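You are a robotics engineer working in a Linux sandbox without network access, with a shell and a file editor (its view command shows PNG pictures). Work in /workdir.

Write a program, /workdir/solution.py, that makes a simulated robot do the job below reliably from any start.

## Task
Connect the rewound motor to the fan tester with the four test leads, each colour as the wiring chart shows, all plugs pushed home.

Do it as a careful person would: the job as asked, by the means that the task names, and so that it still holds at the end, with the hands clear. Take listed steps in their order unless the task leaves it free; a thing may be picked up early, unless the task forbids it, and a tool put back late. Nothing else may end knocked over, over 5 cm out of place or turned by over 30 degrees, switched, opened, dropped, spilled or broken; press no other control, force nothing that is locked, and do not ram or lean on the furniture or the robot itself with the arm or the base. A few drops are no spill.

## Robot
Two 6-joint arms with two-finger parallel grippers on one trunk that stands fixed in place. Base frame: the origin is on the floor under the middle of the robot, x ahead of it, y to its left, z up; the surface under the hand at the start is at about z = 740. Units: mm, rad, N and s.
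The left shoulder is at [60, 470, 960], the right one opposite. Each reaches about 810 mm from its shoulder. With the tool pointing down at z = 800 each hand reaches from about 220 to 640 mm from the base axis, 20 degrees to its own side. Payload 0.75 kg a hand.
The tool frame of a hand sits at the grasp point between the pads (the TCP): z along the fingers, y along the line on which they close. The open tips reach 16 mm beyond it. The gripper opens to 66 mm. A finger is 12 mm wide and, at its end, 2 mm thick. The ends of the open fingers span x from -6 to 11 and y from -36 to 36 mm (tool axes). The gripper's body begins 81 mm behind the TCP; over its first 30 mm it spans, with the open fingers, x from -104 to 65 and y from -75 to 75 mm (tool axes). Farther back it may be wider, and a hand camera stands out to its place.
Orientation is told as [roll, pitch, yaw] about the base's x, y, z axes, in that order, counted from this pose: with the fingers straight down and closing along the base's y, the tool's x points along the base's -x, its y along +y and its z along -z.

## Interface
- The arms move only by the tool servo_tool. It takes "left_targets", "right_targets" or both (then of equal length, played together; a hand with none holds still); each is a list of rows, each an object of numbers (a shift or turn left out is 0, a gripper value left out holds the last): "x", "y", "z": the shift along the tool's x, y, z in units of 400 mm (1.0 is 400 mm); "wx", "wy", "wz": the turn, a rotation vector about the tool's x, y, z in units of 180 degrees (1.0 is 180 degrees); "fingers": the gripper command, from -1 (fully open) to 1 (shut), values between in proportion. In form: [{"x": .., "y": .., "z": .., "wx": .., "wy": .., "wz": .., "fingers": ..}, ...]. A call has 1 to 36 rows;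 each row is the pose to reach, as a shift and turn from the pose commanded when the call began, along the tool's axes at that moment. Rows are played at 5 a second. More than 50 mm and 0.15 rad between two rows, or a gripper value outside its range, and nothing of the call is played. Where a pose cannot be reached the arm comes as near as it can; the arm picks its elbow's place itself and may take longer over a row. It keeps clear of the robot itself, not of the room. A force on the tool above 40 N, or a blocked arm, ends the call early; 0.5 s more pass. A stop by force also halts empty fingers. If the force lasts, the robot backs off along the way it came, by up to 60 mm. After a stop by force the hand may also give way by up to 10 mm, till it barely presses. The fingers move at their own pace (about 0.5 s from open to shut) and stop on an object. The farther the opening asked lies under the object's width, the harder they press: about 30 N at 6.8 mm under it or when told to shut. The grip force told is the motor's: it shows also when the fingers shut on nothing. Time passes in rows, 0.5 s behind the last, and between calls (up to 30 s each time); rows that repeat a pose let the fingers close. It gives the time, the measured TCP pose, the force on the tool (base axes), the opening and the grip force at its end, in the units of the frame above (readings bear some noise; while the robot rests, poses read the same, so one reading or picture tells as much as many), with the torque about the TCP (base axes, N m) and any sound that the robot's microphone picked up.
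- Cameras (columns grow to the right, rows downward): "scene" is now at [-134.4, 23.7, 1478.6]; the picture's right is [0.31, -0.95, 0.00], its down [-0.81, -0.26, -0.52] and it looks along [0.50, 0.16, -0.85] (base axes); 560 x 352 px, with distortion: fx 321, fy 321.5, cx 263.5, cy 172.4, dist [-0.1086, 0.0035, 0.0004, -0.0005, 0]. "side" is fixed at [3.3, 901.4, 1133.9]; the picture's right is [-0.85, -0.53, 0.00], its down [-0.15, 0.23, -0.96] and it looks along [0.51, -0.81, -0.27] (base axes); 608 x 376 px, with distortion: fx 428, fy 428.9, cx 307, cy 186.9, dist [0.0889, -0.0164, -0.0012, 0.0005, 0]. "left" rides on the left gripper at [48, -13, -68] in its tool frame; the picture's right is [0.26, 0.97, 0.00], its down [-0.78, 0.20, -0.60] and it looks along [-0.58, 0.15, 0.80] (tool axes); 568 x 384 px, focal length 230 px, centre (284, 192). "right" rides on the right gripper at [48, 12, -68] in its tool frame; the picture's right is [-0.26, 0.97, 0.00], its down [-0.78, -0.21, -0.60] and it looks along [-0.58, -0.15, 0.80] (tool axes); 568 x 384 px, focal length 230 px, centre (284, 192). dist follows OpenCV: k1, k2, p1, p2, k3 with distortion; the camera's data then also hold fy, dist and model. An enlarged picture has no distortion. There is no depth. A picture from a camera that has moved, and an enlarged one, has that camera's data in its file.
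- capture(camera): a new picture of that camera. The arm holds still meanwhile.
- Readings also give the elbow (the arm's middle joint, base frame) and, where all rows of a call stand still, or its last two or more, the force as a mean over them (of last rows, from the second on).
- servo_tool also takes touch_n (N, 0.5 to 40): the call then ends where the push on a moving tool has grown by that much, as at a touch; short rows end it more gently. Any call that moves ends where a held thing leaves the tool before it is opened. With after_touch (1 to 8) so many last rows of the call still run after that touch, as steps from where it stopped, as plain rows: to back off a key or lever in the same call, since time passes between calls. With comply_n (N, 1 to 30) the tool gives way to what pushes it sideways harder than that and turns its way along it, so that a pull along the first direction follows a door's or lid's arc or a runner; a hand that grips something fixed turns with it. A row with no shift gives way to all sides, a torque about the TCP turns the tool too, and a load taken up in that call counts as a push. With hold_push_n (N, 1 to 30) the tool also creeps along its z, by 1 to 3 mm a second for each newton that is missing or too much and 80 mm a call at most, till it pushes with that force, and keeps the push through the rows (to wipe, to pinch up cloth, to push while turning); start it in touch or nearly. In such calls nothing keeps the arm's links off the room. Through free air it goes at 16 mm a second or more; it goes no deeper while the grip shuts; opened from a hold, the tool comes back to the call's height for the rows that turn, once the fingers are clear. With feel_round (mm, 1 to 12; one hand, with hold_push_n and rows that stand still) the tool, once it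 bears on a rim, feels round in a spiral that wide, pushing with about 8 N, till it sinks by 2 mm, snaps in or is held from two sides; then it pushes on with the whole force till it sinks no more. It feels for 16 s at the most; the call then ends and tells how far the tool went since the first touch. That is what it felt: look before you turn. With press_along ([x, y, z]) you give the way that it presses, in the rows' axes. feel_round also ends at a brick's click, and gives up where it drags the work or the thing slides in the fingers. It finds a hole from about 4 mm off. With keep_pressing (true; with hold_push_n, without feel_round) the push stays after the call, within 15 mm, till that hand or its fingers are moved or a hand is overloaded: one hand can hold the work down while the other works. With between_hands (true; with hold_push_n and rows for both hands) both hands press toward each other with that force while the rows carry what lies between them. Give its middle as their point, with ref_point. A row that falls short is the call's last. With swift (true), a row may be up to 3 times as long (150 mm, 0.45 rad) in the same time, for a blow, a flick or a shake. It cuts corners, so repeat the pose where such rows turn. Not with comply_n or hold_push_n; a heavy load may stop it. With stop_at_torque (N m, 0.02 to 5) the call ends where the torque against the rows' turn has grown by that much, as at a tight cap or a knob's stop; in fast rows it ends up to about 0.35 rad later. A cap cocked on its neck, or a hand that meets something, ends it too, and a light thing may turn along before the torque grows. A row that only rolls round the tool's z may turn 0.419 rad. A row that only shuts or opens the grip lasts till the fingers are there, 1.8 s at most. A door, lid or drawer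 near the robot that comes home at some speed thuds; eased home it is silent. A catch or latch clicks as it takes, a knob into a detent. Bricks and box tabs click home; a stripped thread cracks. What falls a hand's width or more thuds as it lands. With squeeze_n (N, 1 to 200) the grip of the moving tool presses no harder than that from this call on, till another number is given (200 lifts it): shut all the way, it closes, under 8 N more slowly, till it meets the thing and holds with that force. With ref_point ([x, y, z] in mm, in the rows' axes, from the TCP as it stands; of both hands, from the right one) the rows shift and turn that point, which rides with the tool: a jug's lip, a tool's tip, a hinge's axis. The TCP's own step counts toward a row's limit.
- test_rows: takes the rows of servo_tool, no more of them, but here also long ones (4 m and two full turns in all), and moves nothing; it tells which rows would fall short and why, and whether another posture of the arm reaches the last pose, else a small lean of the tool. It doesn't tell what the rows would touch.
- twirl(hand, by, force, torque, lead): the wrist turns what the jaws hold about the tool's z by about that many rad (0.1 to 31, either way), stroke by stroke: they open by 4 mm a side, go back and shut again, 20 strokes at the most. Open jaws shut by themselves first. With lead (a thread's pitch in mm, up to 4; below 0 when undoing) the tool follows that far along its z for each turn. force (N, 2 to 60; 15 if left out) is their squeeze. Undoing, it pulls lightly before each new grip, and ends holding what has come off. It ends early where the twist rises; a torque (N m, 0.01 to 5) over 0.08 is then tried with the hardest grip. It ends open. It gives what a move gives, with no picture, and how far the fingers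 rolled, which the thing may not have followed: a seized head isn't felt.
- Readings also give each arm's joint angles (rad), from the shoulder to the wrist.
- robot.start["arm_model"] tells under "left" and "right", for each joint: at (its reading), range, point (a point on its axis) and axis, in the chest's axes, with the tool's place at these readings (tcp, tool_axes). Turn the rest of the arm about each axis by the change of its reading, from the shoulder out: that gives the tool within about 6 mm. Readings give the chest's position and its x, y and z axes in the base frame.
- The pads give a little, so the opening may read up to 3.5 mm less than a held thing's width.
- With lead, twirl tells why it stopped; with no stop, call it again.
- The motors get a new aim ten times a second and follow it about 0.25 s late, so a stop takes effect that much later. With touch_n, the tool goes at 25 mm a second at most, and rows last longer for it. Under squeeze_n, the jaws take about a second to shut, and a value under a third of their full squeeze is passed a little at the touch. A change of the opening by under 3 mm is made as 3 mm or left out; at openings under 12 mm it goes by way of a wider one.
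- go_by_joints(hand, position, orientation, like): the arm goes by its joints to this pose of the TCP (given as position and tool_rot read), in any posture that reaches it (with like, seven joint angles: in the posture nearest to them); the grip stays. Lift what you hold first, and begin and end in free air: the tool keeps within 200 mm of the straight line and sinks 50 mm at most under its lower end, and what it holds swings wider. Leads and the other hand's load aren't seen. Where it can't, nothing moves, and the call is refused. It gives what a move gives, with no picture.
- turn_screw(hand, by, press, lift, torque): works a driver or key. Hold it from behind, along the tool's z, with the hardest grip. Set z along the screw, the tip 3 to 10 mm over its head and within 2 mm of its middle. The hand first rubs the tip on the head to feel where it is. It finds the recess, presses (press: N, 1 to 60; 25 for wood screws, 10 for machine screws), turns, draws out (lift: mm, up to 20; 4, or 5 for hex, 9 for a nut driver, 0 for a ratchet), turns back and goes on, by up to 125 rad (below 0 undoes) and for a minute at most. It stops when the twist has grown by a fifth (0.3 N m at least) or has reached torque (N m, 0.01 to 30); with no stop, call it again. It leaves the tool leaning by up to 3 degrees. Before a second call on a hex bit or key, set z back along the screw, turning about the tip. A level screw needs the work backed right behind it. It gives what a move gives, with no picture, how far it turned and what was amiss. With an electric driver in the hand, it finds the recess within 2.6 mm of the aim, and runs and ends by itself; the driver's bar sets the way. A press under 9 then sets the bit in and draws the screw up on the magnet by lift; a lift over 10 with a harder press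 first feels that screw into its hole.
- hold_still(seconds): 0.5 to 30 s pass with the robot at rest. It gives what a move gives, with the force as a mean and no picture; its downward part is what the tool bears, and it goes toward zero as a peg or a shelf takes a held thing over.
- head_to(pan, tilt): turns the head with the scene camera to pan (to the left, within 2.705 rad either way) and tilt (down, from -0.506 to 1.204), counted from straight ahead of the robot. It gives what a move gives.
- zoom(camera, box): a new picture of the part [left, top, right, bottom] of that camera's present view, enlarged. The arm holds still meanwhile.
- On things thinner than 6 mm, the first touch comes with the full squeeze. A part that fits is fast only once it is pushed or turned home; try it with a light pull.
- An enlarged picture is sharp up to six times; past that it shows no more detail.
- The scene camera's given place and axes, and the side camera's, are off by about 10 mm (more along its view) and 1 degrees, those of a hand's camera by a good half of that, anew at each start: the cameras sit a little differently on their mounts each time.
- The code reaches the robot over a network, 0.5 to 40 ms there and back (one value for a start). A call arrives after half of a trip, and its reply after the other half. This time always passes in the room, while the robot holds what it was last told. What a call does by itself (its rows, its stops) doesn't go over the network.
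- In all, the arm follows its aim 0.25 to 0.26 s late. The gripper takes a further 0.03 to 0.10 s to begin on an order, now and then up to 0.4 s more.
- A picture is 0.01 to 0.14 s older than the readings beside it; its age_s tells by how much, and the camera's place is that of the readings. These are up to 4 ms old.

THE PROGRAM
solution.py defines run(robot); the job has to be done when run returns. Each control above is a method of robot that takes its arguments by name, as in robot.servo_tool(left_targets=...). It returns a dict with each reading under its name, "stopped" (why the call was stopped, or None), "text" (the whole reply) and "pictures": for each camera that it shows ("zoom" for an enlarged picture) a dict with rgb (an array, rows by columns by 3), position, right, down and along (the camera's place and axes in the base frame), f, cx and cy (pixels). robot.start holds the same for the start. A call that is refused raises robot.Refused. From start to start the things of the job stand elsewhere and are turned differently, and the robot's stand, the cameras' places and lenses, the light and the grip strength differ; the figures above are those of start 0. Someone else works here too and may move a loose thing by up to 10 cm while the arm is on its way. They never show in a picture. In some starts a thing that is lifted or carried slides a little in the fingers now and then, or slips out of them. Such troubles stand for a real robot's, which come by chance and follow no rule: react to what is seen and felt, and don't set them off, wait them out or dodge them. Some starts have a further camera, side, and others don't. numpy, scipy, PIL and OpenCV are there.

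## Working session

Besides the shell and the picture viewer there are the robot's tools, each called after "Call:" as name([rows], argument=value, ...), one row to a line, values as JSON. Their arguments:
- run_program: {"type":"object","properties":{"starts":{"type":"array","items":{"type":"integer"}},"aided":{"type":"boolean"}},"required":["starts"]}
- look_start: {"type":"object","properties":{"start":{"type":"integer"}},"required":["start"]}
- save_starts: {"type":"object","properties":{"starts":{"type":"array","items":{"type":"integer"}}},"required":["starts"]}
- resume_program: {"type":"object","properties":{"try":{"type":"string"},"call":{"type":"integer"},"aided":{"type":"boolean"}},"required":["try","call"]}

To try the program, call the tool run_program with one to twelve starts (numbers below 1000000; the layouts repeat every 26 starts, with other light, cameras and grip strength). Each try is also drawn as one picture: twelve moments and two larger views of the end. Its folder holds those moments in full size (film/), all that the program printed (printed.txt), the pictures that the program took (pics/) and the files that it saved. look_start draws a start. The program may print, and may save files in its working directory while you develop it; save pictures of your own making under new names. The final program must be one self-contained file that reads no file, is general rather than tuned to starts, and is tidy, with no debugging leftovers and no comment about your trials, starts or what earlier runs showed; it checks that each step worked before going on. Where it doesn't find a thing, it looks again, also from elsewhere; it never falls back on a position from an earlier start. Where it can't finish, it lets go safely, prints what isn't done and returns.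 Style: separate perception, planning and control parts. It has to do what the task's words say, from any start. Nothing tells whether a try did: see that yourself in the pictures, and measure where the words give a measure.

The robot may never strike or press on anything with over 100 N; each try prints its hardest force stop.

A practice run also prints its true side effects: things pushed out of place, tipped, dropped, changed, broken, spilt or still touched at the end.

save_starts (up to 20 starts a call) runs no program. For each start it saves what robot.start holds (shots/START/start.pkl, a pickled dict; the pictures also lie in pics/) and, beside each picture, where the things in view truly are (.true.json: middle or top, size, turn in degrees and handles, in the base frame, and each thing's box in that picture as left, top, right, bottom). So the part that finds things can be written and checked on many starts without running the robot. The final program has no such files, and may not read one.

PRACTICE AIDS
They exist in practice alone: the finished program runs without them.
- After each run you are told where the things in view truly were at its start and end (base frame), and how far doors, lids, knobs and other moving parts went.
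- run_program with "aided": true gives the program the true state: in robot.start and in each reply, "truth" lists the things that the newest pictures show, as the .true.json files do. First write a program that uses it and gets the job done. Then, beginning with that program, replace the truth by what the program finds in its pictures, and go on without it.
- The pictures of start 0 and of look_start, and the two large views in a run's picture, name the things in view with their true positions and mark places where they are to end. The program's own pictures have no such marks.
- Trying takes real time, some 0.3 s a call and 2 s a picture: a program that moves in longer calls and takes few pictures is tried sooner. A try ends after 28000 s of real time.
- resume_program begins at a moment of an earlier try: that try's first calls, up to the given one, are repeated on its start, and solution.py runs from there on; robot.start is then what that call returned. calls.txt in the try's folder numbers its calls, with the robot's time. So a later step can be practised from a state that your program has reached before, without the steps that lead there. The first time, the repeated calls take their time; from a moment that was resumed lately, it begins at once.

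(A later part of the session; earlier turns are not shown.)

View /workdir/dev/v/m.png

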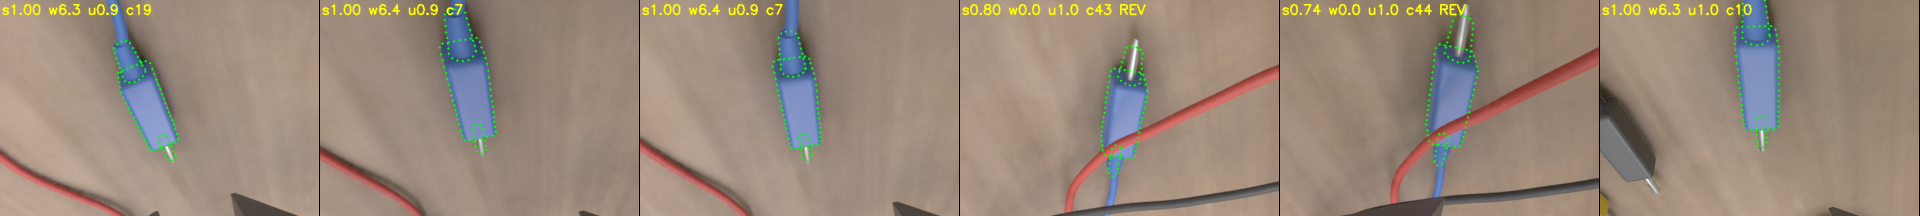

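```bash
cd /workdir/dev; wc -l src/*; cat src/a_head* src/b_view*
```

```text
  138 src/a_head.py
  198 src/b_view.py
  190 src/c_plug.py
  181 src/d_panel.py
   79 src/e_chart.py
   40 src/h_kin.py
  309 src/i_plan.py
  199 src/m_arm.py
  262 src/p_skills.py
  342 src/t_job.py
 1938 total
"""Connect the rewound motor to the fan tester with the four test leads.

The head camera finds the two socket panels and the plugs and reads the wiring chart. Each plug
is then taken from the bench by a tilted hand, lined up with its socket by that hand's camera,
pushed home and checked. Units: mm, rad, N. Poses are in the base frame unless told otherwise.
"""
import copy
import itertools
from dataclasses import dataclass, field, replace

import cv2
import numpy as np
from scipy import ndimage
from scipy.spatial.transform import Rotation

# =================================================================================================
# Geometry and the shapes of things
# =================================================================================================

DEG = np.pi / 180
BENCH_Z = 740.0
SIDES = ("left", "right")
COLOURS = ("black", "blue", "yellow", "red")

# A plug's frame: origin in the middle of its square body, x toward the pin, z up.
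BODY_LENGTH, BODY_WIDTH, PIN_LENGTH, SLEEVE_LENGTH = 30.0, 13.0, 14.0, 10.0
PIN_TIP = BODY_LENGTH / 2 + PIN_LENGTH
PLUG_Z = BENCH_Z + BODY_WIDTH / 2
PROUD_DEPTH = 10.0  # about so far the pin is in when a plug has not snapped home

# A panel's frame: origin on its face amid the sockets, x into the panel, y to the left, z up.
SOCKET_PITCH = 46.0
SOCKET_Y = SOCKET_PITCH * np.array([1.5, 0.5, -0.5, -1.5])
SOCKET_Z = BENCH_Z + 48.5
RING_RADIUS, HOLE_RADIUS = 10.55, 2.15
SIGHT_BIAS = (-1.6, 0.0, 1.3)  # where a held pin truly is, from where the hand's camera puts it

# The instruments behind their panels, as blocks: from x, to x, half width, height over the bench.
INSTRUMENT_BLOCKS = {"motor": ((0, 30, 100, 86), (30, 145, 100, 130)), "tester": ((0, 130, 105, 150),)}

FINGER_END, WIDE_OPEN = 16.0, 66.0
FINGERTIPS, DOWN = np.array([0, 0, FINGER_END]), np.array([0.0, 0.0, -1.0])
TOOL_DOWN = np.diag([-1.0, 1.0, -1.0])


def unit(vector):
    vector = np.asarray(vector, float)
    return vector / np.maximum(np.linalg.norm(vector, axis=-1, keepdims=True), 1e-9)


def wrapped(angle):
    return (angle + np.pi) % (2 * np.pi) - np.pi


def ramp(value, low, high):
    return np.clip((value - low) / (high - low), 0.0, 1.0)


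def grid(*axes):
    """All combinations of the axes' values, one to a row."""
    return np.stack(np.meshgrid(*axes, indexing="ij"), -1).reshape(-1, len(axes)).astype(float)


def turn(axes, *angles):
    """The rotation by these angles about the named axes, each carried along by those before."""
    return Rotation.from_euler(axes.upper(), angles if len(angles) > 1 else angles[0]).as_matrix()


class Pose:
    """A rigid placement. pose @ pose chains two of them, pose @ points carries points."""

    def __init__(self, position=(0, 0, 0), axes=None):
        self.position = np.array(position, float)
        self.axes = np.eye(3) if axes is None else np.array(axes, float)

    def __matmul__(self, other):
        if isinstance(other, Pose):
            return Pose(self @ other.position, self.axes @ other.axes)
        return np.asarray(other, float) @ self.axes.T + self.position

    @property
    def inverse(self):
        return Pose(-self.position @ self.axes, self.axes.T)

    @property
    def heading(self):
        return np.arctan2(self.axes[1, 0], self.axes[0, 0])

    @property
    def level(self):
        return level_pose(*self.position, self.heading)

    def shifted(self, shift):
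        """This pose, moved along the axes that it is given in."""
        return Pose(self.position + shift, self.axes)

    def stepped(self, step):
        """This pose, moved by a shift and a rotation vector in its own axes."""
        return self @ Pose(step[:3], Rotation.from_rotvec(step[3:]).as_matrix())

    def step_to(self, other):
        gap = self.inverse @ other
        return np.r_[gap.position, Rotation.from_matrix(gap.axes).as_rotvec()]


def level_pose(x, y, z, heading):
    return Pose((x, y, z), turn("z", heading))


def finger_corners(sign, opening, length=60.0):
    """Corners of one finger in the tool frame: of its end first, then of a cut this far behind."""
    corners = []
    for back in (0.0, length):
        inner, outer = opening / 2 + 0.09 * back, opening / 2 + 1.4 + 0.442 * back
        near, far = 5.06 + 0.217 * back, -5.06 - 0.316 * back
        corners += [(x, sign * y, FINGER_END - back)
                    for x, y in ((near, inner), (far, inner), (far, outer), (near, outer))]
    return np.array(corners)


def rounded_body(radius=1.5):
    """Points on the eight rounded corners of a plug's body."""
    half = np.array([BODY_LENGTH, BODY_WIDTH, BODY_WIDTH]) / 2 - radius
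    octant = unit(grid(*[range(4)] * 3)[1:]) * radius + half
    return (grid(*[(-1, 1)] * 3)[:, None] * octant).reshape(-1, 3)


def turned_part(*cuts):
    """Points on circles about the x axis, each given as (x, radius)."""
    angle = np.linspace(0, 2 * np.pi, 24, endpoint=False)
    return np.array([(x, r * np.cos(a), r * np.sin(a)) for x, r in cuts for a in angle])


PLUG_BODY = rounded_body()
PLUG_PIN = turned_part((BODY_LENGTH / 2, 2.0), (PIN_TIP - 2, 2.0), (PIN_TIP, 0.5))
PLUG_SLEEVE = turned_part((-BODY_LENGTH / 2, 4.2), (-BODY_LENGTH / 2 - SLEEVE_LENGTH, 3.0))
PLUG_CORD = turned_part((-BODY_LENGTH / 2 - SLEEVE_LENGTH + 1, 3.0), (-45, 8.0))


# =================================================================================================
# Perception: pictures and outline fitting
# =================================================================================================

class View:
    """A picture with its camera's pose (x right, y down, z along the view)."""

    def __init__(self, picture, camera=None, tool=None, opening=None):
        self.rgb = np.asarray(picture["rgb"], np.float32)
        axes = np.stack([picture["right"], picture["down"], picture["along"]], 1)
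        self.camera = camera or Pose(picture["position"], Rotation.from_matrix(axes).as_matrix())
        self.focal = np.array([picture["f"], picture.get("fy") or picture["f"]])
        self.centre = np.array([picture["cx"], picture["cy"]]) - 0.5
        self.bulge = 0.0 if picture.get("dist") is None else picture["dist"][0]
        self.size = np.array(self.rgb.shape[1::-1])
        self.tool = tool
        self.clear = np.ones(self.rgb.shape[:2], np.float32)
        if opening is not None:
            for sign in (1, -1):
                self.hide(tool @ finger_corners(sign, opening, 72.0), 0.3)

    def project(self, points):
        local = self.camera.inverse @ points
        flat = local[..., :2] / np.maximum(local[..., 2:], 1.0)
        if self.bulge:
            flat = flat * (1 + self.bulge * np.minimum((flat ** 2).sum(-1, keepdims=True), 2.0))
        return flat * self.focal + self.centre

    def rays(self, pixels):
        flat = (np.asarray(pixels, float) - self.centre) / self.focal
        return np.concatenate([flat, np.ones_like(flat[..., :1])], -1) @ self.camera.axes.T

    def on_plane(self, pixels, plane, axis):
        """Where the pixels' rays meet the plane across this axis of a pose, in that pose's frame."""
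        origin, rays = plane.inverse @ self.camera.position, self.rays(pixels) @ plane.axes
        return origin - rays * (origin[axis] / rays[..., axis:axis + 1])

    def scale_at(self, point):
        """Pixels to a millimetre at this point."""
        return self.focal[0] / max((self.camera.inverse @ point)[2], 1.0)

    def silhouette(self, points, margin=0.0):
        """Mask of the convex shape spanned by the points, grown by a margin in mm."""
        mask = np.zeros(self.clear.shape, np.uint8)
        hull = np.round(cv2.convexHull(self.project(points).astype(np.float32)) * 8).astype(np.int32)
        cv2.fillConvexPoly(mask, hull, 1, shift=3)
        if margin:
            width = 2 * round(margin * self.scale_at(points.mean(0))) + 1
            cv2.polylines(mask, [hull], True, 1, min(width, 99), shift=3)
        return mask.astype(np.float32)

    def hide(self, points, margin):
        """Mark what the convex shape covers as not to be relied on."""
        self.clear = self.clear * (1 - self.silhouette(points, margin))

    def warp(self, image, points):
        """The image at a two-dimensional array of points; 0 outside the picture."""
        return sample(image, self.project(points))


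def sample(image, pixels):
    """The image between its pixels, at an array of places of any shape; 0 outside."""
    places = np.asarray(pixels, np.float32).reshape(-1, 2)
    count = len(places)
    places = np.pad(places, ((0, -count % 512), (0, 0))).reshape(-1, 512, 2)
    if not count:
        return np.zeros(np.shape(pixels)[:-1] + image.shape[2:], np.float32)
    values = cv2.remap(image, np.clip(places, -1e4, 1e4), None, cv2.INTER_LINEAR)
    return values.reshape((-1,) + image.shape[2:])[:count].reshape(np.shape(pixels)[:-1] + image.shape[2:])


def blurred(image, sigma):
    return cv2.GaussianBlur(image, (0, 0), sigma)


@dataclass
class Edges:
    """Points of a model's outline in one view; the image falls off along their normals."""
    view: View
    image: np.ndarray
    points: np.ndarray
    normals: np.ndarray
    least_step: float


def outline_normals(view, pose, points, tangents, outward):
    """Unit normals, in the picture, of an outline with these tangents and outward directions."""
    here = view.project(pose @ points)
    along = unit(view.project(pose @ (points + 0.01 * tangents)) - here)
    normals = along[:, ::-1] * (1, -1)
    side = ((view.project(pose @ (points + 0.01 * outward)) - here) * normals).sum(1)
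    return normals * np.sign(side)[:, None]


def convex_outline(view, pose, cloud, spacing):
    """Evenly spread points of a convex shape's outline, with their normals in the picture."""
    pixels = view.project(pose @ cloud)
    order = cv2.convexHull(pixels.astype(np.float32), returnPoints=False)[:, 0]
    order = np.r_[order, order[0]]
    sides = np.diff(pixels[order], axis=0)
    run = np.r_[0, np.cumsum(np.linalg.norm(sides, axis=1))]
    at = np.arange(0, run[-1], max(spacing * view.scale_at(pose.position), 1.5))
    points = np.stack([np.interp(at, run, cloud[order, axis]) for axis in range(3)], 1)
    normals = unit(sides[np.searchsorted(run, at, "right") - 1])[:, ::-1] * (1, -1)
    side = ((view.project(pose @ points) - pixels.mean(0)) * normals).sum(1)
    return points, normals * np.sign(side)[:, None]


def search_edges(edges, pose, reach):
    """For each outline point the sharpest fall of the image within reach (mm) along its normal.

    Returns the pixels found, whether each point can be seen, and whether it showed an edge.
    """
    view = edges.view
    half = max(2.5, reach * view.scale_at(pose @ edges.points.mean(0)))
    offsets = np.arange(-np.ceil(half) - 2, np.ceil(half) + 2.1, 0.5)
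    start = view.project(pose @ edges.points)
    lines = start[:, None] + offsets[:, None] * edges.normals[:, None]
    across = edges.normals[:, None, ::-1] * (1, -1)
    profile = sum(sample(edges.image, lines + k * across) for k in (-1, 0, 1)) / 3
    usable = ndimage.minimum_filter1d(sample(view.clear, lines), 7, axis=1) > 0.9
    fall = -ndimage.gaussian_filter1d(profile, 1.8, axis=1, order=1, mode="nearest") * 6
    fall = np.where(usable, fall, 0.0)
    best = (fall * (1 - 0.3 * (offsets / half) ** 2))[:, 3:-3].argmax(1) + 3
    rows = np.arange(len(best))
    before, peak, after = (fall[rows, best + k] for k in (-1, 0, 1))
    between = np.clip((before - after) / np.minimum(2 * (before - 2 * peak + after), -1e-9), -1, 1)
    found = start + (offsets[best] + 0.5 * between)[:, None] * edges.normals
    good = (peak > edges.least_step) & usable[rows, best - 1] & usable[rows, best + 1]
    return found, usable[:, len(offsets) // 2], good


@dataclass
class Fit:
    """A fitted pose, the share of the visible outline that agrees with it, and how much did."""
    pose: Pose
    share: float
    count: int


def fit_outline(outline, guess, spread, reaches, prior=None, tolerance=0.35):
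    """Move a model till its outline lies on the pictures' edges.

    outline(pose) gives a list of Edges. spread is the doubt (mm, rad) in the prior pose along its
    own axes. The search narrows through the reaches (mm); tolerance (mm) is what counts as agreeing.
    """
    pose, prior, stiffness = guess, prior or guess, 1 / np.asarray(spread, float)
    visible, agreeing = 0, 0
    for reach in reaches:
        matches, visible = [], 0
        for edges in outline(pose):
            if len(edges.points):
                found, seen, good = search_edges(edges, pose, reach)
                visible += (seen | good).sum()
                scale = edges.view.scale_at(pose @ edges.points.mean(0))
                matches.append((edges.view, edges.points[good], found[good], edges.normals[good] / scale))
        if sum(len(match[1]) for match in matches) < 6:
            return Fit(pose, 0.0, 0)

        def misses(trial):
            return np.concatenate([((view.project(trial @ points) - found) * normals).sum(1)
                                   for view, points, found, normals in matches])

        for narrowing in (1.0, 0.5, 0.25, 0.15):
            miss = misses(pose)
            slopes = np.stack([misses(pose.stepped(s)) - miss for s in np.eye(6) * 1e-4], 1) / 1e-4
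            width = max(reach * narrowing, 0.4 * tolerance)
            weight = 1 / (1 + (miss / width) ** 2) / (width + tolerance)
            step = np.linalg.lstsq(np.r_[slopes * weight[:, None], np.diag(stiffness)],
                                   np.r_[-miss * weight, pose.step_to(prior) * stiffness], rcond=None)[0]
            pose = pose.stepped(step)
        agreeing = int((np.abs(misses(pose)) < tolerance).sum())
    return Fit(pose, agreeing / max(visible, 1), agreeing)


def calibrate_hand_camera(picture, tool, opening):
    """The hand camera's true pose in the tool frame, from the outline of the open fingers."""
    view = View(picture)
    stated = tool.inverse @ view.camera
    darkness = -blurred(view.rgb.max(2), 0.7)
    points, tangents, outward = [], [], []
    for sign in (1, -1):
        corners = finger_corners(sign, opening, 1.0)
        for first, second, length, count, out in ((3, 7, 32, 14, (1, sign, 0)), (1, 5, 50, 14, (-1, 0, 0)),
                                                  (0, 1, 1, 6, (0, 0, 1))):
            run = (corners[second] - corners[first]) * length
            points += [corners[first] + run * part for part in np.linspace(0.12, 0.9, count)]
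            tangents += [unit(run)] * count
            outward += [out] * count
    points, tangents, outward = np.array(points), np.array(tangents), np.array(outward, float)

    def outline(pose):
        return [Edges(view, darkness, points, outline_normals(view, pose, points, tangents, outward), 10.0)]

    fit = fit_outline(outline, tool, (6, 6, 6, 0.012, 0.012, 0.012), (12, 8, 4, 2, 1, 1), tolerance=0.2)
    return fit.pose.inverse @ tool @ stated, fit.share
```

```bash
cd /workdir/dev; cat src/c_plug*
```

```text
# =================================================================================================
# Perception: plugs
# =================================================================================================

# Weights of red, green and blue that make each plug stand out from wood, shadow and panels.
CONTRAST = {"black": (-2, 0, 1), "red": (1, -2, 0), "yellow": (0, 1, -2), "blue": (-1.3, 0, 1)}


def against_wood(view):
    """The logarithms of each pixel's red, green and blue over those of the bench top about it."""
    logs = np.log(blurred(view.rgb, 0.8) + 4)
    coarse = logs[::4, ::4]
    warm, cool = coarse[..., 0] - coarse[..., 1], coarse[..., 2] - coarse[..., 1]
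    woody = (warm > 0.08) & (warm < 0.55) & (cool < -0.08) & (cool > -0.6) & (coarse[..., 1] > np.log(45))
    woody &= view.clear[::4, ::4] > 0
    usual = np.median(coarse[woody], 0) if woody.sum() > 100 else np.log((140, 108, 82))
    weight = np.float32(woody & (np.ptp(coarse - usual, axis=2) < 0.25))
    near = blurred(np.float32(coarse - usual) * weight[..., None], 10) / (blurred(weight, 10)[..., None] + 0.05)
    return logs - usual - cv2.resize(near, view.size.tolist())


def colour_mask(view, colour):
    """From 0 to 1: how surely each pixel shows a plug of this colour, even in a highlight, or "wood"."""
    logs = against_wood(view)
    red, blue, light = logs[..., 0] - logs[..., 1], logs[..., 2] - logs[..., 1], logs[..., 1]
    factors = {
        "red": [(red, 0.3, 0.6), (logs[..., 0], -0.9, -0.6)],
        "yellow": [(blue + red - 0.5 * light.clip(0), -0.35, -0.6), (blue, 0.0, -0.12), (red, 0.45, 0.25),
                   (light, -0.9, -0.6)],
        "blue": [(blue, 0.35, 0.6), (red, -0.25, -0.42)],
        "black": [(blue - red, 0.05, 0.2), (light + 2 * red, -0.3, -0.65), (blue - red, 1.1, 0.8)],
        "wood": [(np.hypot(red, blue), 0.3, 0.2), (light, -1.1, -0.8)],
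    }[colour]
    return (np.prod([ramp(*factor) for factor in factors], 0) * view.clear).astype(np.float32)


def other_leads(view, colour):
    """From 0 to 1: how surely each pixel shows a lead of another colour than this."""
    others = np.max([colour_mask(view, other) for other in COLOURS if other != colour], 0)
    return others * (1 - colour_mask(view, colour))


def plug_match(view, mask, places, headings):
    """How well a plug lying at each of the places with each of the headings explains the mask."""
    sight = places.mean(0) - view.camera.position
    smear = sight[:2] / abs(sight[2]) * BODY_WIDTH / 2
    body = grid(np.linspace(-13, 13, 7), (-5, 0, 5))
    sleeve, pin = grid((-19, -22, -25), (0,)), grid((22, 26), (0,))
    cord = grid((-34, -42), np.arange(-9, 10, 3))
    scores = np.empty((len(places), len(headings)))
    for index, heading in enumerate(headings):
        axes = turn("z", heading)[:, :2]
        ahead, aside = np.abs(smear @ axes[:2]) + (BODY_LENGTH / 2 + 2.5, BODY_WIDTH / 2 + 2.5)
        border = np.r_[grid(np.linspace(-12, 12, 5), (-aside, aside)), grid((ahead,), (-5, 5))]

        def seen(pattern):
            return view.warp(mask, places[:, None] + pattern @ axes.T)

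        tail = seen(cord).reshape(len(places), 2, -1).max(2).mean(1)
        scores[:, index] = (seen(body).mean(1) - seen(border).mean(1)
                            + 0.15 * (seen(sleeve).mean(1) + tail) - 0.1 * seen(pin).mean(1))
    return scores


def align_plug(view, mask, guess, reach, swing):
    """The level pose within a reach and a swing of a guess that best explains the mask: (score, pose)."""
    place, heading = guess.position, guess.heading
    for shifts, turns in ((np.arange(-reach, reach + 1, 3.0), np.arange(-swing, swing + 1, 12.0)),
                          (np.arange(-3, 3.1, 1.0), np.arange(-10, 11, 2.5))):
        near, headings = place + grid(shifts, shifts, (0,)), heading + turns * DEG
        scores = ndimage.uniform_filter1d(plug_match(view, mask, near, headings), 3, axis=1, mode="nearest")
        at, angle = np.unravel_index(scores.argmax(), scores.shape)
        place, heading = near[at], headings[angle]
    return scores.max(), level_pose(*place, wrapped(heading))


def find_plugs(view, colour, centre, extent):
    """Plugs of this colour on the bench within the extent about a centre, as (score, pose)."""
    mask, wood = colour_mask(view, colour), colour_mask(view, "wood")
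    xs, ys = (np.arange(c - e, c + e, 1.5) for c, e in zip(centre, extent))
    places = grid(xs, ys, (PLUG_Z,)).reshape(len(xs), len(ys), 3)
    top = view.warp(mask, places)
    blobs = (blurred(top, 3.0) - blurred(top, 10.0)) * (blurred(view.warp(wood, places), 12.0) > 0.2)
    peaks = np.argwhere((blobs == ndimage.maximum_filter(blobs, 17)) & (blobs > 0.3))
    plugs = []
    for peak in sorted(map(tuple, peaks), key=lambda at: -blobs[at])[:14]:
        score, pose = align_plug(view, mask, Pose(places[peak]), 9, 180)
        whole = view.warp(view.clear, pose @ grid((-22, 0, 18), (-7, 7), (0,))).min() > 0.9
        flanks = view.warp(wood, pose @ grid(np.arange(-15, 16, 5), (-22, -17, 17, 22), (0,)))
        if whole and flanks.mean() > 0.3:
            plugs.append((score, pose))
    return best_apart(plugs)


def best_apart(plugs, least_score=0.7):
    """The scored plugs that are good enough, best first, without repeats."""
    kept = []
    for score, pose in sorted(plugs, key=lambda plug: -plug[0]):
        if score > least_score and all(np.linalg.norm(pose.position - p.position) > 40 for _, p in kept):
            kept.append((score, pose))
    return kept


def plug_contrast(view, colour):
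    """An image in which a plug of this colour is lighter than what lies about it."""
    return blurred(view.rgb @ np.float32(CONTRAST[colour]), 0.8)


def fit_plug(view, image, guess, spread, reaches, flanks=True):
    """Fit a plug's body and cable sleeve to a close view, with or without the lower edges of its flanks."""
    near_end = np.sign((guess.inverse @ view.camera.position)[0])

    def outline(pose):
        edges = []
        for part, others in ((PLUG_BODY, (PLUG_PIN, PLUG_SLEEVE, PLUG_CORD)), (PLUG_SLEEVE, (PLUG_BODY, PLUG_CORD))):
            points, normals = convex_outline(view, pose, part, 0.5)
            covered = sum(view.silhouette(pose @ other, 0.5) for other in others)
            free = sample(covered, view.project(pose @ points)) < 0.1
            if part is PLUG_BODY and not flanks:
                free &= (points[:, 2] > BODY_WIDTH / 2 - 2.5) | (points[:, 0] * near_end > BODY_LENGTH / 2 - 1.4)
            edges.append(Edges(view, image, points[free], normals[free], 12.0))
        return edges

    return fit_outline(outline, guess, spread, reaches)


def best_fit(fits, enough=0.85):
    """The best of the fits; those after one that is good enough are not worked out."""
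    tried = []
    for fit in fits:
        tried.append(fit)
        if fit.share > enough and fit.count > 45:
            break
    return max(tried, key=lambda fit: fit.count * fit.share)


def fit_lying_plug(view, colour, guess, spread):
    """Fit a plug that lies within about 15 mm of a guess. It may be propped up or rolled by a cord.

    A black plug differs from its shadow by hue alone, and its flanks mirror the bench.
    """
    image = plug_contrast(view, colour)
    if colour == "black":
        image = image / 2 + np.log(blurred(view.rgb, 0.9) + 6) @ np.float32((-150, 0, 150))
    _, aligned = align_plug(view, colour_mask(view, colour), guess, 15, 12)
    nearer = unit(view.camera.position - aligned.position)
    shifted = [(aligned.shifted(step * nearer) @ Pose(shift), spread)
               for step in (0, 8) for shift in grid((0, -5, 5), (0, -4, 4), (0,))]
    propped = [(aligned @ Pose(axes=turn("yx", pitch, roll)), np.maximum(spread, (0, 0, 0, 0.3, 0.1, 0)))
               for pitch, roll in grid((0, -0.2, 0.2), (0, -0.4, 0.4, 0.78))]
    starts = [(guess, spread)] + shifted + propped
    return best_fit(fit_plug(view, image, *start, (4, 2, 1, 1), colour != "black") for start in starts)


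def unrolled(plug):
    """A plug's pose without its roll about the pin."""
    return Pose(plug.position, turn("zy", plug.heading, -np.arcsin(plug.axes[2, 0])))


def lies_reversed(view, colour, plug):
    """Whether the nearer end of a fitted plug shows the pin in place of the sleeve, or the other way round."""
    end = np.sign((plug.inverse @ view.camera.position)[0])
    across = unrolled(plug) @ grid((23 * end, 24 * end), np.arange(-6, 6.1, 0.5), (0,))
    width = 12.5 * view.warp(colour_mask(view, colour), across).mean()
    unhidden = view.warp(view.clear * (1 - other_leads(view, colour)), across[:, None]).mean()
    log("direction", end, width, unhidden)  #DBG
    return width > 5 if end > 0 else width < 2 and unhidden > 0.7


def lies_under_cord(view, colour, plug):
    """Whether another lead lies across a fitted plug's body."""
    top = unrolled(plug) @ grid(np.arange(-13, 14), np.arange(-3, 4), (BODY_WIDTH / 2,))
    cover = view.warp(other_leads(view, colour), top).sum()
    log("cover", cover)  #DBG
    return cover > 12


def fit_held_plug(view, colour, held):
    """Fit the plug between the fingers, allowing for a slide. Poses are in the tool frame."""
    image = plug_contrast(view, colour)
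    slides = [(0, 0, 0), (-5, 0, 0), (5, 0, 0), (0, -3, 0), (0, 3, 0), (0, 0, -0.2), (0, 0, 0.2), (10, 0, 0), (-10, 0, 0)]
    best = best_fit(fit_plug(view, image, view.tool @ held.stepped((ahead, 0, up, 0, pitch, 0)),
                             (3, 0.3, 3, 0.005, 0.04, 0.005), (2.5, 1.5, 1, 1)) for ahead, up, pitch in slides)
    return Fit(view.tool.inverse @ best.pose, best.share, best.count)


def hide_plug(view, pose):
    for part in (PLUG_BODY, PLUG_PIN, PLUG_SLEEVE):
        view.hide(pose @ part, 0.5)
```

```bash
cd /workdir/dev; cat src/d_panel* src/e_chart* src/h_kin*
```

```text
# =================================================================================================
# Perception: socket panels
# =================================================================================================

@dataclass
class Panel:
    """An instrument's socket panel: its pose, its print, and the colours plugged in, by socket.

    proud holds the sockets whose plugs have not snapped home yet.
    """
    name: str
    pose: Pose
    pattern: np.ndarray
    words: np.ndarray
    plugs: dict = field(default_factory=dict)
    proud: set = field(default_factory=set)


def facing(face, socket, roll, gap, above=0.0):
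    """The pose of a plug that points at a socket with its tip this gap before a panel's face."""
    return face @ Pose((-PIN_TIP - gap, SOCKET_Y[socket], above), turn("x", roll))


def hide_standing_plugs(view, face, sockets):
    for socket in sockets:
        view.hide(face @ grid((-44, 0), SOCKET_Y[socket] + np.array((-8, 8)), (-8, 8)), 0.5)


def shows_plug(view, face, socket, colour):
    """Whether a plug of this colour stands in the socket."""
    top = facing(face, socket, 0.0, -PIN_LENGTH) @ grid(np.arange(-12, 13, 3), (-3, 0, 3), (BODY_WIDTH / 2,))
    log("inspect", colour, view.warp(colour_mask(view, colour), top).mean())  #DBG
    return view.warp(colour_mask(view, colour), top).mean() > 0.3


def circle(radius, count):
    """Points of a circle on a panel's face, about its origin."""
    angle = np.linspace(0, 2 * np.pi, count, endpoint=False)
    return radius * np.stack([0 * angle, np.cos(angle), np.sin(angle)], 1)


def find_socket_rows(view, centre, extent):
    """Rows of four sockets (dark holes amid even, light rings) near a place, as (score, pose)."""
    light = np.log(blurred(view.rgb[..., 0], 0.7) + 4)
    xs, ys = (np.arange(c - e, c + e, 1.0) for c, e in zip(centre, extent))
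    places = grid(xs, ys, (SOCKET_Z,)).reshape(len(xs), len(ys), 3)
    ring = np.stack([view.warp(light, places + point) for point in circle(6.5, 10)])
    holes = np.clip(2 * ring.min(0) - ring.max(0) - view.warp(light, places), 0, 0.5)
    holes = ndimage.maximum_filter(holes * (view.warp(view.clear, places) > 0.9), 3)
    headings = np.arange(-50, 50.1, 1.0) * DEG
    scores = np.zeros((len(headings),) + holes.shape, np.float32)
    for score, heading in zip(scores, headings):
        for y in SOCKET_Y:
            shift = np.array([[1, 0, -y * np.cos(heading)], [0, 1, y * np.sin(heading)]])
            score += cv2.warpAffine(holes, shift, holes.shape[::-1]) / 2
    scores, rows = ndimage.uniform_filter(scores, 3), []
    for _ in range(2):
        angle, i, j = np.unravel_index(scores.argmax(), scores.shape)
        rows.append((scores[angle, i, j], level_pose(*places[i, j], headings[angle])))
        scores[:, np.linalg.norm(places - places[i, j], axis=2) < 170] = 0
    return best_apart(rows, 0.8)


def face_points(ys, zs):
    """Points of a panel's face as the rows and columns of a picture taken from the front."""
    return np.stack(np.broadcast_arrays(0.0, ys[None, ::-1], zs[::-1, None]), -1)


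def face_pattern(view, pose, margin=(0, 0)):
    """The print about the sockets, 1 mm a pixel and freed of shading, and where it can be seen."""
    aside, up = margin
    pixels = view.project(pose @ face_points(np.arange(-95.0 - aside, 96 + aside), np.arange(-15.0 - up, 33 + up)))
    seen = (sample(view.clear, pixels) > 0.9).astype(np.float32)
    light = np.sqrt(sample(view.rgb[..., 0], pixels)) * seen
    fine, coarse = (blurred(light, sigma) / (blurred(seen, sigma) + 1e-3) for sigma in (1.2, 5.0))
    return (fine - coarse) * seen, seen


def match_face(view, panel, guess, reach):
    """Where a panel's print shows within reach (aside, up) of a guess: (correlation, pose)."""
    pattern, weight = panel.pattern.copy(), np.ones_like(panel.pattern)
    for socket in panel.plugs:
        column = int(95 - SOCKET_Y[socket])
        pattern[22:, column - 16:column + 17] = weight[22:, column - 16:column + 17] = 0

    def best_at(depth, roll):
        pose = guess.shifted(depth * (guess.position - view.camera.position)) @ Pose(axes=turn("x", roll * DEG))
        image, seen = face_pattern(view, pose, reach)
        product, shown, power = (cv2.matchTemplate(first, second, cv2.TM_CCORR) for first, second in (
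            (image, pattern), (seen, pattern ** 2), (image ** 2, weight)))
        scores = product / np.sqrt(np.maximum(shown, 0.5 * (pattern ** 2).sum()) * np.maximum(power, 1.0))
        row, column = np.unravel_index(scores.argmax(), scores.shape)
        return scores.max(), pose @ Pose((0, reach[0] - column, reach[1] - row)), depth, roll

    best = (0.0, guess, 0.0, 0.0)
    for depths, rolls in ((np.arange(-0.15, 0.16, 0.05), np.arange(-12, 13, 4)), ((-0.02, 0, 0.02), (-1.5, 0, 1.5))):
        best = max((best_at(*trial) for trial in grid(depths, rolls) + best[2:]), key=lambda match: match[0])
    return best[:2]


def fit_sockets(views, guess, spread, reaches, prior=None):
    """Fit a panel's pose to its rings and holes, in views taken from one camera pose."""
    lights = [blurred(view.rgb[..., 0], 0.7) for view in views]

    def outline(pose):
        edges = []
        for radius, count, sign, step in ((RING_RADIUS, 48, 1, 5.0), (HOLE_RADIUS, 20, -1, 20.0)):
            outward = np.tile(circle(1.0, count), (4, 1))
            points = radius * outward + np.repeat(grid((0,), SOCKET_Y, (0,)), count, 0)
            for view, light in zip(views, lights):
                normals = outline_normals(view, pose, points, np.cross((1, 0, 0), outward), outward)
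                edges.append(Edges(view, sign * light, points, normals, step))
        return edges

    return fit_outline(outline, guess, spread, reaches, prior)


def row_slip(view, panel, face):
    """How far aside of this pose, by whole sockets, a panel's words are read; None if none is read."""
    ranked = sorted(((socket_words(view, face @ Pose((0, slip, 0))) * panel.words).sum(1).max(), slip)
                    for slip in SOCKET_PITCH * np.arange(-2, 3))
    (second, _), (best, slip) = ranked[-2:]
    log("words", best, second, slip)  #DBG
    return slip if best > max(0.92, second + 0.06) else None


def locate_sockets(view, panel, guess):
    """A panel near a guess in a hand's view: (pose, likeness of its print, whether its words bear that out)."""
    likeness, face = match_face(view, panel, guess, (100, 36))
    for _ in range(2):
        bare = copy.copy(view)
        hide_standing_plugs(bare, face, panel.plugs)
        fit = fit_sockets([bare], face, (20, 20, 20, 0.1, 0.1, 0.1), (3, 2, 1, 1), guess)
        dbg(view, "high", ringpts(fit.pose))  #DBG
        log("lookout", likeness, fmt(guess.step_to(fit.pose)), fit.share, fit.count)  #DBG
        face = fit.pose if fit.share > 0.4 else face
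        slip = row_slip(view, panel, face)
        if not slip:
            break
        face = face @ Pose((0, slip, 0))
    return face, likeness, slip == 0


def stood_on_bench(view, face):
    """The upright pose, at the sockets' known height, that shows them where this pose does."""
    ends = view.on_plane(view.project(face @ grid((0,), SOCKET_Y[::3], (0,))), Pose((0, 0, SOCKET_Z)), 2)
    across = ends[0] - ends[1]
    return level_pose(*ends.mean(0)[:2], SOCKET_Z, np.arctan2(-across[0], across[1]))


def fit_upright(view, guess):
    """Fit the pose of a panel that stands on the bench to a view from afar."""
    return stood_on_bench(view, fit_sockets([view], guess, (3, 3, 0.3, 0.003, 0.003, 0.05), (2, 1, 1)).pose)


def follow_panel(view, panel):
    """A panel's pose in a view from afar. It is the old one unless the words show it elsewhere."""
    for swing in (0, 15, -15, 28, -28):
        likeness, face = match_face(view, panel, panel.pose @ Pose(axes=turn("z", swing * DEG)), (115, 125))
        face = stood_on_bench(view, face)
        moved = panel.pose.step_to(face)
        log("track", panel.name, swing, likeness, fmt(moved))  #DBG
        if likeness > 0.45 and np.linalg.norm(moved[:3]) < 4 and abs(moved[5]) < 2 * DEG:
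            break
        if likeness > 0.55:
            bare = copy.copy(view)
            hide_standing_plugs(bare, face, panel.plugs)
            face = fit_upright(bare, face)
            slip = row_slip(view, panel, face)
            if slip is not None:
                return face @ Pose((0, slip, 0))
    return panel.pose


def describe_panel(view, face):
    """The panel at this pose. The motor's is dark and the tester's light."""
    ring, ground = (np.median(view.warp(view.rgb[..., 1], face @ circle(radius, 12) + face.axes[:, 1] * 23))
                    for radius in (6.5, 15.0))
    name = "motor" if ground < 0.5 * ring else "tester"
    return Panel(name, face, face_pattern(view, face)[0], socket_words(view, face))

# =================================================================================================
# Perception: the wiring chart
# =================================================================================================

def ink_colour(passed):
    """The name of an ink that lets this share of the paper's red, green and blue through."""
    red, green, blue = passed
    if max(passed) - min(passed) < 0.15:
        return "black"
    return "blue" if blue > red else "yellow" if green - blue > red - green else "red"


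def find_chart_bars(view, middle):
    """The chart's coloured bars about an upright plane through a point, or None.

    Returns each colour's left and right end in that plane, which need not be the board's own.
    """
    plane = Pose(middle) @ face_points(np.arange(-560.0, 561), np.arange(-200.0, 261))
    image = blurred(view.warp(view.rgb, plane), 0.8)
    paper = cv2.morphologyEx(image, cv2.MORPH_CLOSE, np.ones((45, 1))) + 1
    passed = image / paper
    ink = (passed.min(2) < 0.68) & (paper.min(2) > 0.6 * paper.max(2)) & (paper.min(2) > 60)
    labels, _ = ndimage.label(ndimage.binary_opening(ink, np.ones((5, 21))))
    bars = {colour: [] for colour in COLOURS}
    for index, (_, span) in enumerate(ndimage.find_objects(labels), 1):
        if 130 < span.stop - span.start < 300:
            rows, columns = np.nonzero(labels == index)
            line = np.polyfit(columns, rows, 1)
            if np.std(rows - np.polyval(line, columns)) < 4.5:
                ends = [plane[0, x] - (0, 0, np.polyval(line, x)) for x in (span.start, span.stop - 1)]
                bars[ink_colour(np.median(passed[rows, columns], 0))].append(np.array(ends))

    def unevenness(stack):
        steps = np.diff(sorted(stack, key=lambda bar: bar[0, 2]), axis=0)
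        return np.abs(steps - steps.mean(0)).max()

    stack = min(itertools.product(*bars.values()), key=unevenness, default=None)
    return dict(zip(COLOURS, stack)) if stack and unevenness(stack) < 12 else None


def word_shape(patch):
    """The word amid a patch, brought to a standard place and size."""
    ink = np.abs(patch - np.median(np.r_[patch[0], patch[-1], patch[:, 0], patch[:, -1]]))
    strength = np.percentile(ink, 97) + 1e-3
    labels, _ = ndimage.label(ink > 0.45 * strength)
    rim = np.r_[labels[0], labels[-1], labels[:, 0], labels[:, -1], 0]
    rows, columns = np.nonzero(~np.isin(labels, rim))
    if len(rows) < 20:
        return np.zeros(48 * 24)
    places = grid(np.linspace(-2.1, 2.1, 48), np.linspace(-2.0, 2.0, 24))
    places = places * (columns.std(), rows.std()) + (columns.mean(), rows.mean())
    shape = blurred(sample(ink.astype(np.float32), places).reshape(48, 24), 1.0).ravel()
    return unit(shape - shape.mean())


def chart_words(view, bars, end):
    """The shapes of the words at the left (0) or right (1) ends of the bars, in COLOURS' order."""
    rows = sorted(COLOURS, key=lambda colour: -bars[colour][0, 2])
    ends = view.project(np.concatenate([bars[colour] for colour in rows]))
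    to_picture = cv2.findHomography(grid(range(4), (0, 1)), ends)[0]
    box = grid(np.linspace(-0.345, 0.345, 48), np.linspace(-0.195, 0.195, 86)).reshape(48, 86, 2)
    boxes = [box + (rows.index(colour), 1.235 if end else -0.235) for colour in COLOURS]
    return np.array([word_shape(sample(view.rgb[..., 1], cv2.perspectiveTransform(box, to_picture)))
                     for box in boxes])


def socket_words(view, pose):
    """The shapes of the words printed above a panel's sockets."""
    patch = face_points(np.arange(-22, 22, 0.4), np.arange(11, 32, 0.4))
    return np.array([word_shape(view.warp(view.rgb[..., 1], pose @ (patch + (0, y, 0)))) for y in SOCKET_Y])


def match_words(on_chart, on_panel):
    """Each colour's socket by the likeness of the words, or None if that is in doubt."""
    likeness = on_chart @ on_panel.T
    ranked = sorted((likeness[range(4), order].sum(), order) for order in itertools.permutations(range(4)))
    (second, _), (best, order) = ranked[-2:]
    return dict(zip(COLOURS, order)) if best > 2.2 and best - second > 0.15 else None

# =================================================================================================
# Planning: the arms' kinematics
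# =================================================================================================

SHOULDERS = {"left": np.array([60.0, 470.0, 960.0]), "right": np.array([60.0, -470.0, 960.0])}
UPPER_ARM, FOREARM, HAND_LENGTH = 305.8, 300.0, 200.0
JOINT_SLACK = np.array([0.008, 0.028, 0.02, 0.022, 0.012, 0.03])
JOINT_FRICTION = np.array([0.003, 0.012, 0.007, 0.0055, 0.008, 0.0045])  # as the bend that it holds
JOINT_STIFFNESS = np.array([60e3, 250e3, 270e3, 25e3, 70e3, 10e3])  # N mm to a radian


def joint_angles(side, pose):
    """Waist, upper arm's lean, elbow, forearm roll, wrist bend and wrist roll for a tool pose.

    Where the wrist lies out of reach, the arm is told as stretched toward it.
    """
    x, y, z = pose.position - HAND_LENGTH * pose.axes[:, 2] - SHOULDERS[side]
    span, waist, slope = np.linalg.norm((x, y, z)), np.arctan2(y, x), np.arctan2(np.hypot(x, y), z)
    raised, dropped = (np.arccos(np.clip((a * a + span * span - b * b) / (2 * a * span), -1, 1))
                       for a, b in ((UPPER_ARM, FOREARM), (FOREARM, UPPER_ARM)))
    hand = turn("zy", waist, slope + dropped).T @ pose.axes
    return np.array([waist, slope - raised, raised + dropped, np.arctan2(hand[1, 2], hand[0, 2]),
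                     np.arccos(np.clip(hand[2, 2], -1, 1)), np.arctan2(hand[2, 1], -hand[2, 0])])


def arm_frames(side, joints):
    """The poses of elbow, wrist and tool at these joint angles."""
    waist, lean, elbow, *hand = joints
    upper = Pose(SHOULDERS[side], turn("zy", waist, lean)) @ Pose((0, 0, UPPER_ARM), turn("y", elbow))
    wrist = upper @ Pose((0, 0, FOREARM), turn("zyz", *hand))
    return upper, wrist, wrist @ Pose((0, 0, HAND_LENGTH))


def jacobian(side, pose):
    """How the tool's position and its turn about the base's axes change with each joint."""
    joints = joint_angles(side, pose)
    here = arm_frames(side, joints)[2]
    steps = np.array([here.step_to(arm_frames(side, joints + nudge)[2]) for nudge in np.eye(6) * 1e-5]) / 1e-5
    return np.r_[here.axes @ steps.T[:3], here.axes @ steps.T[3:]]
```

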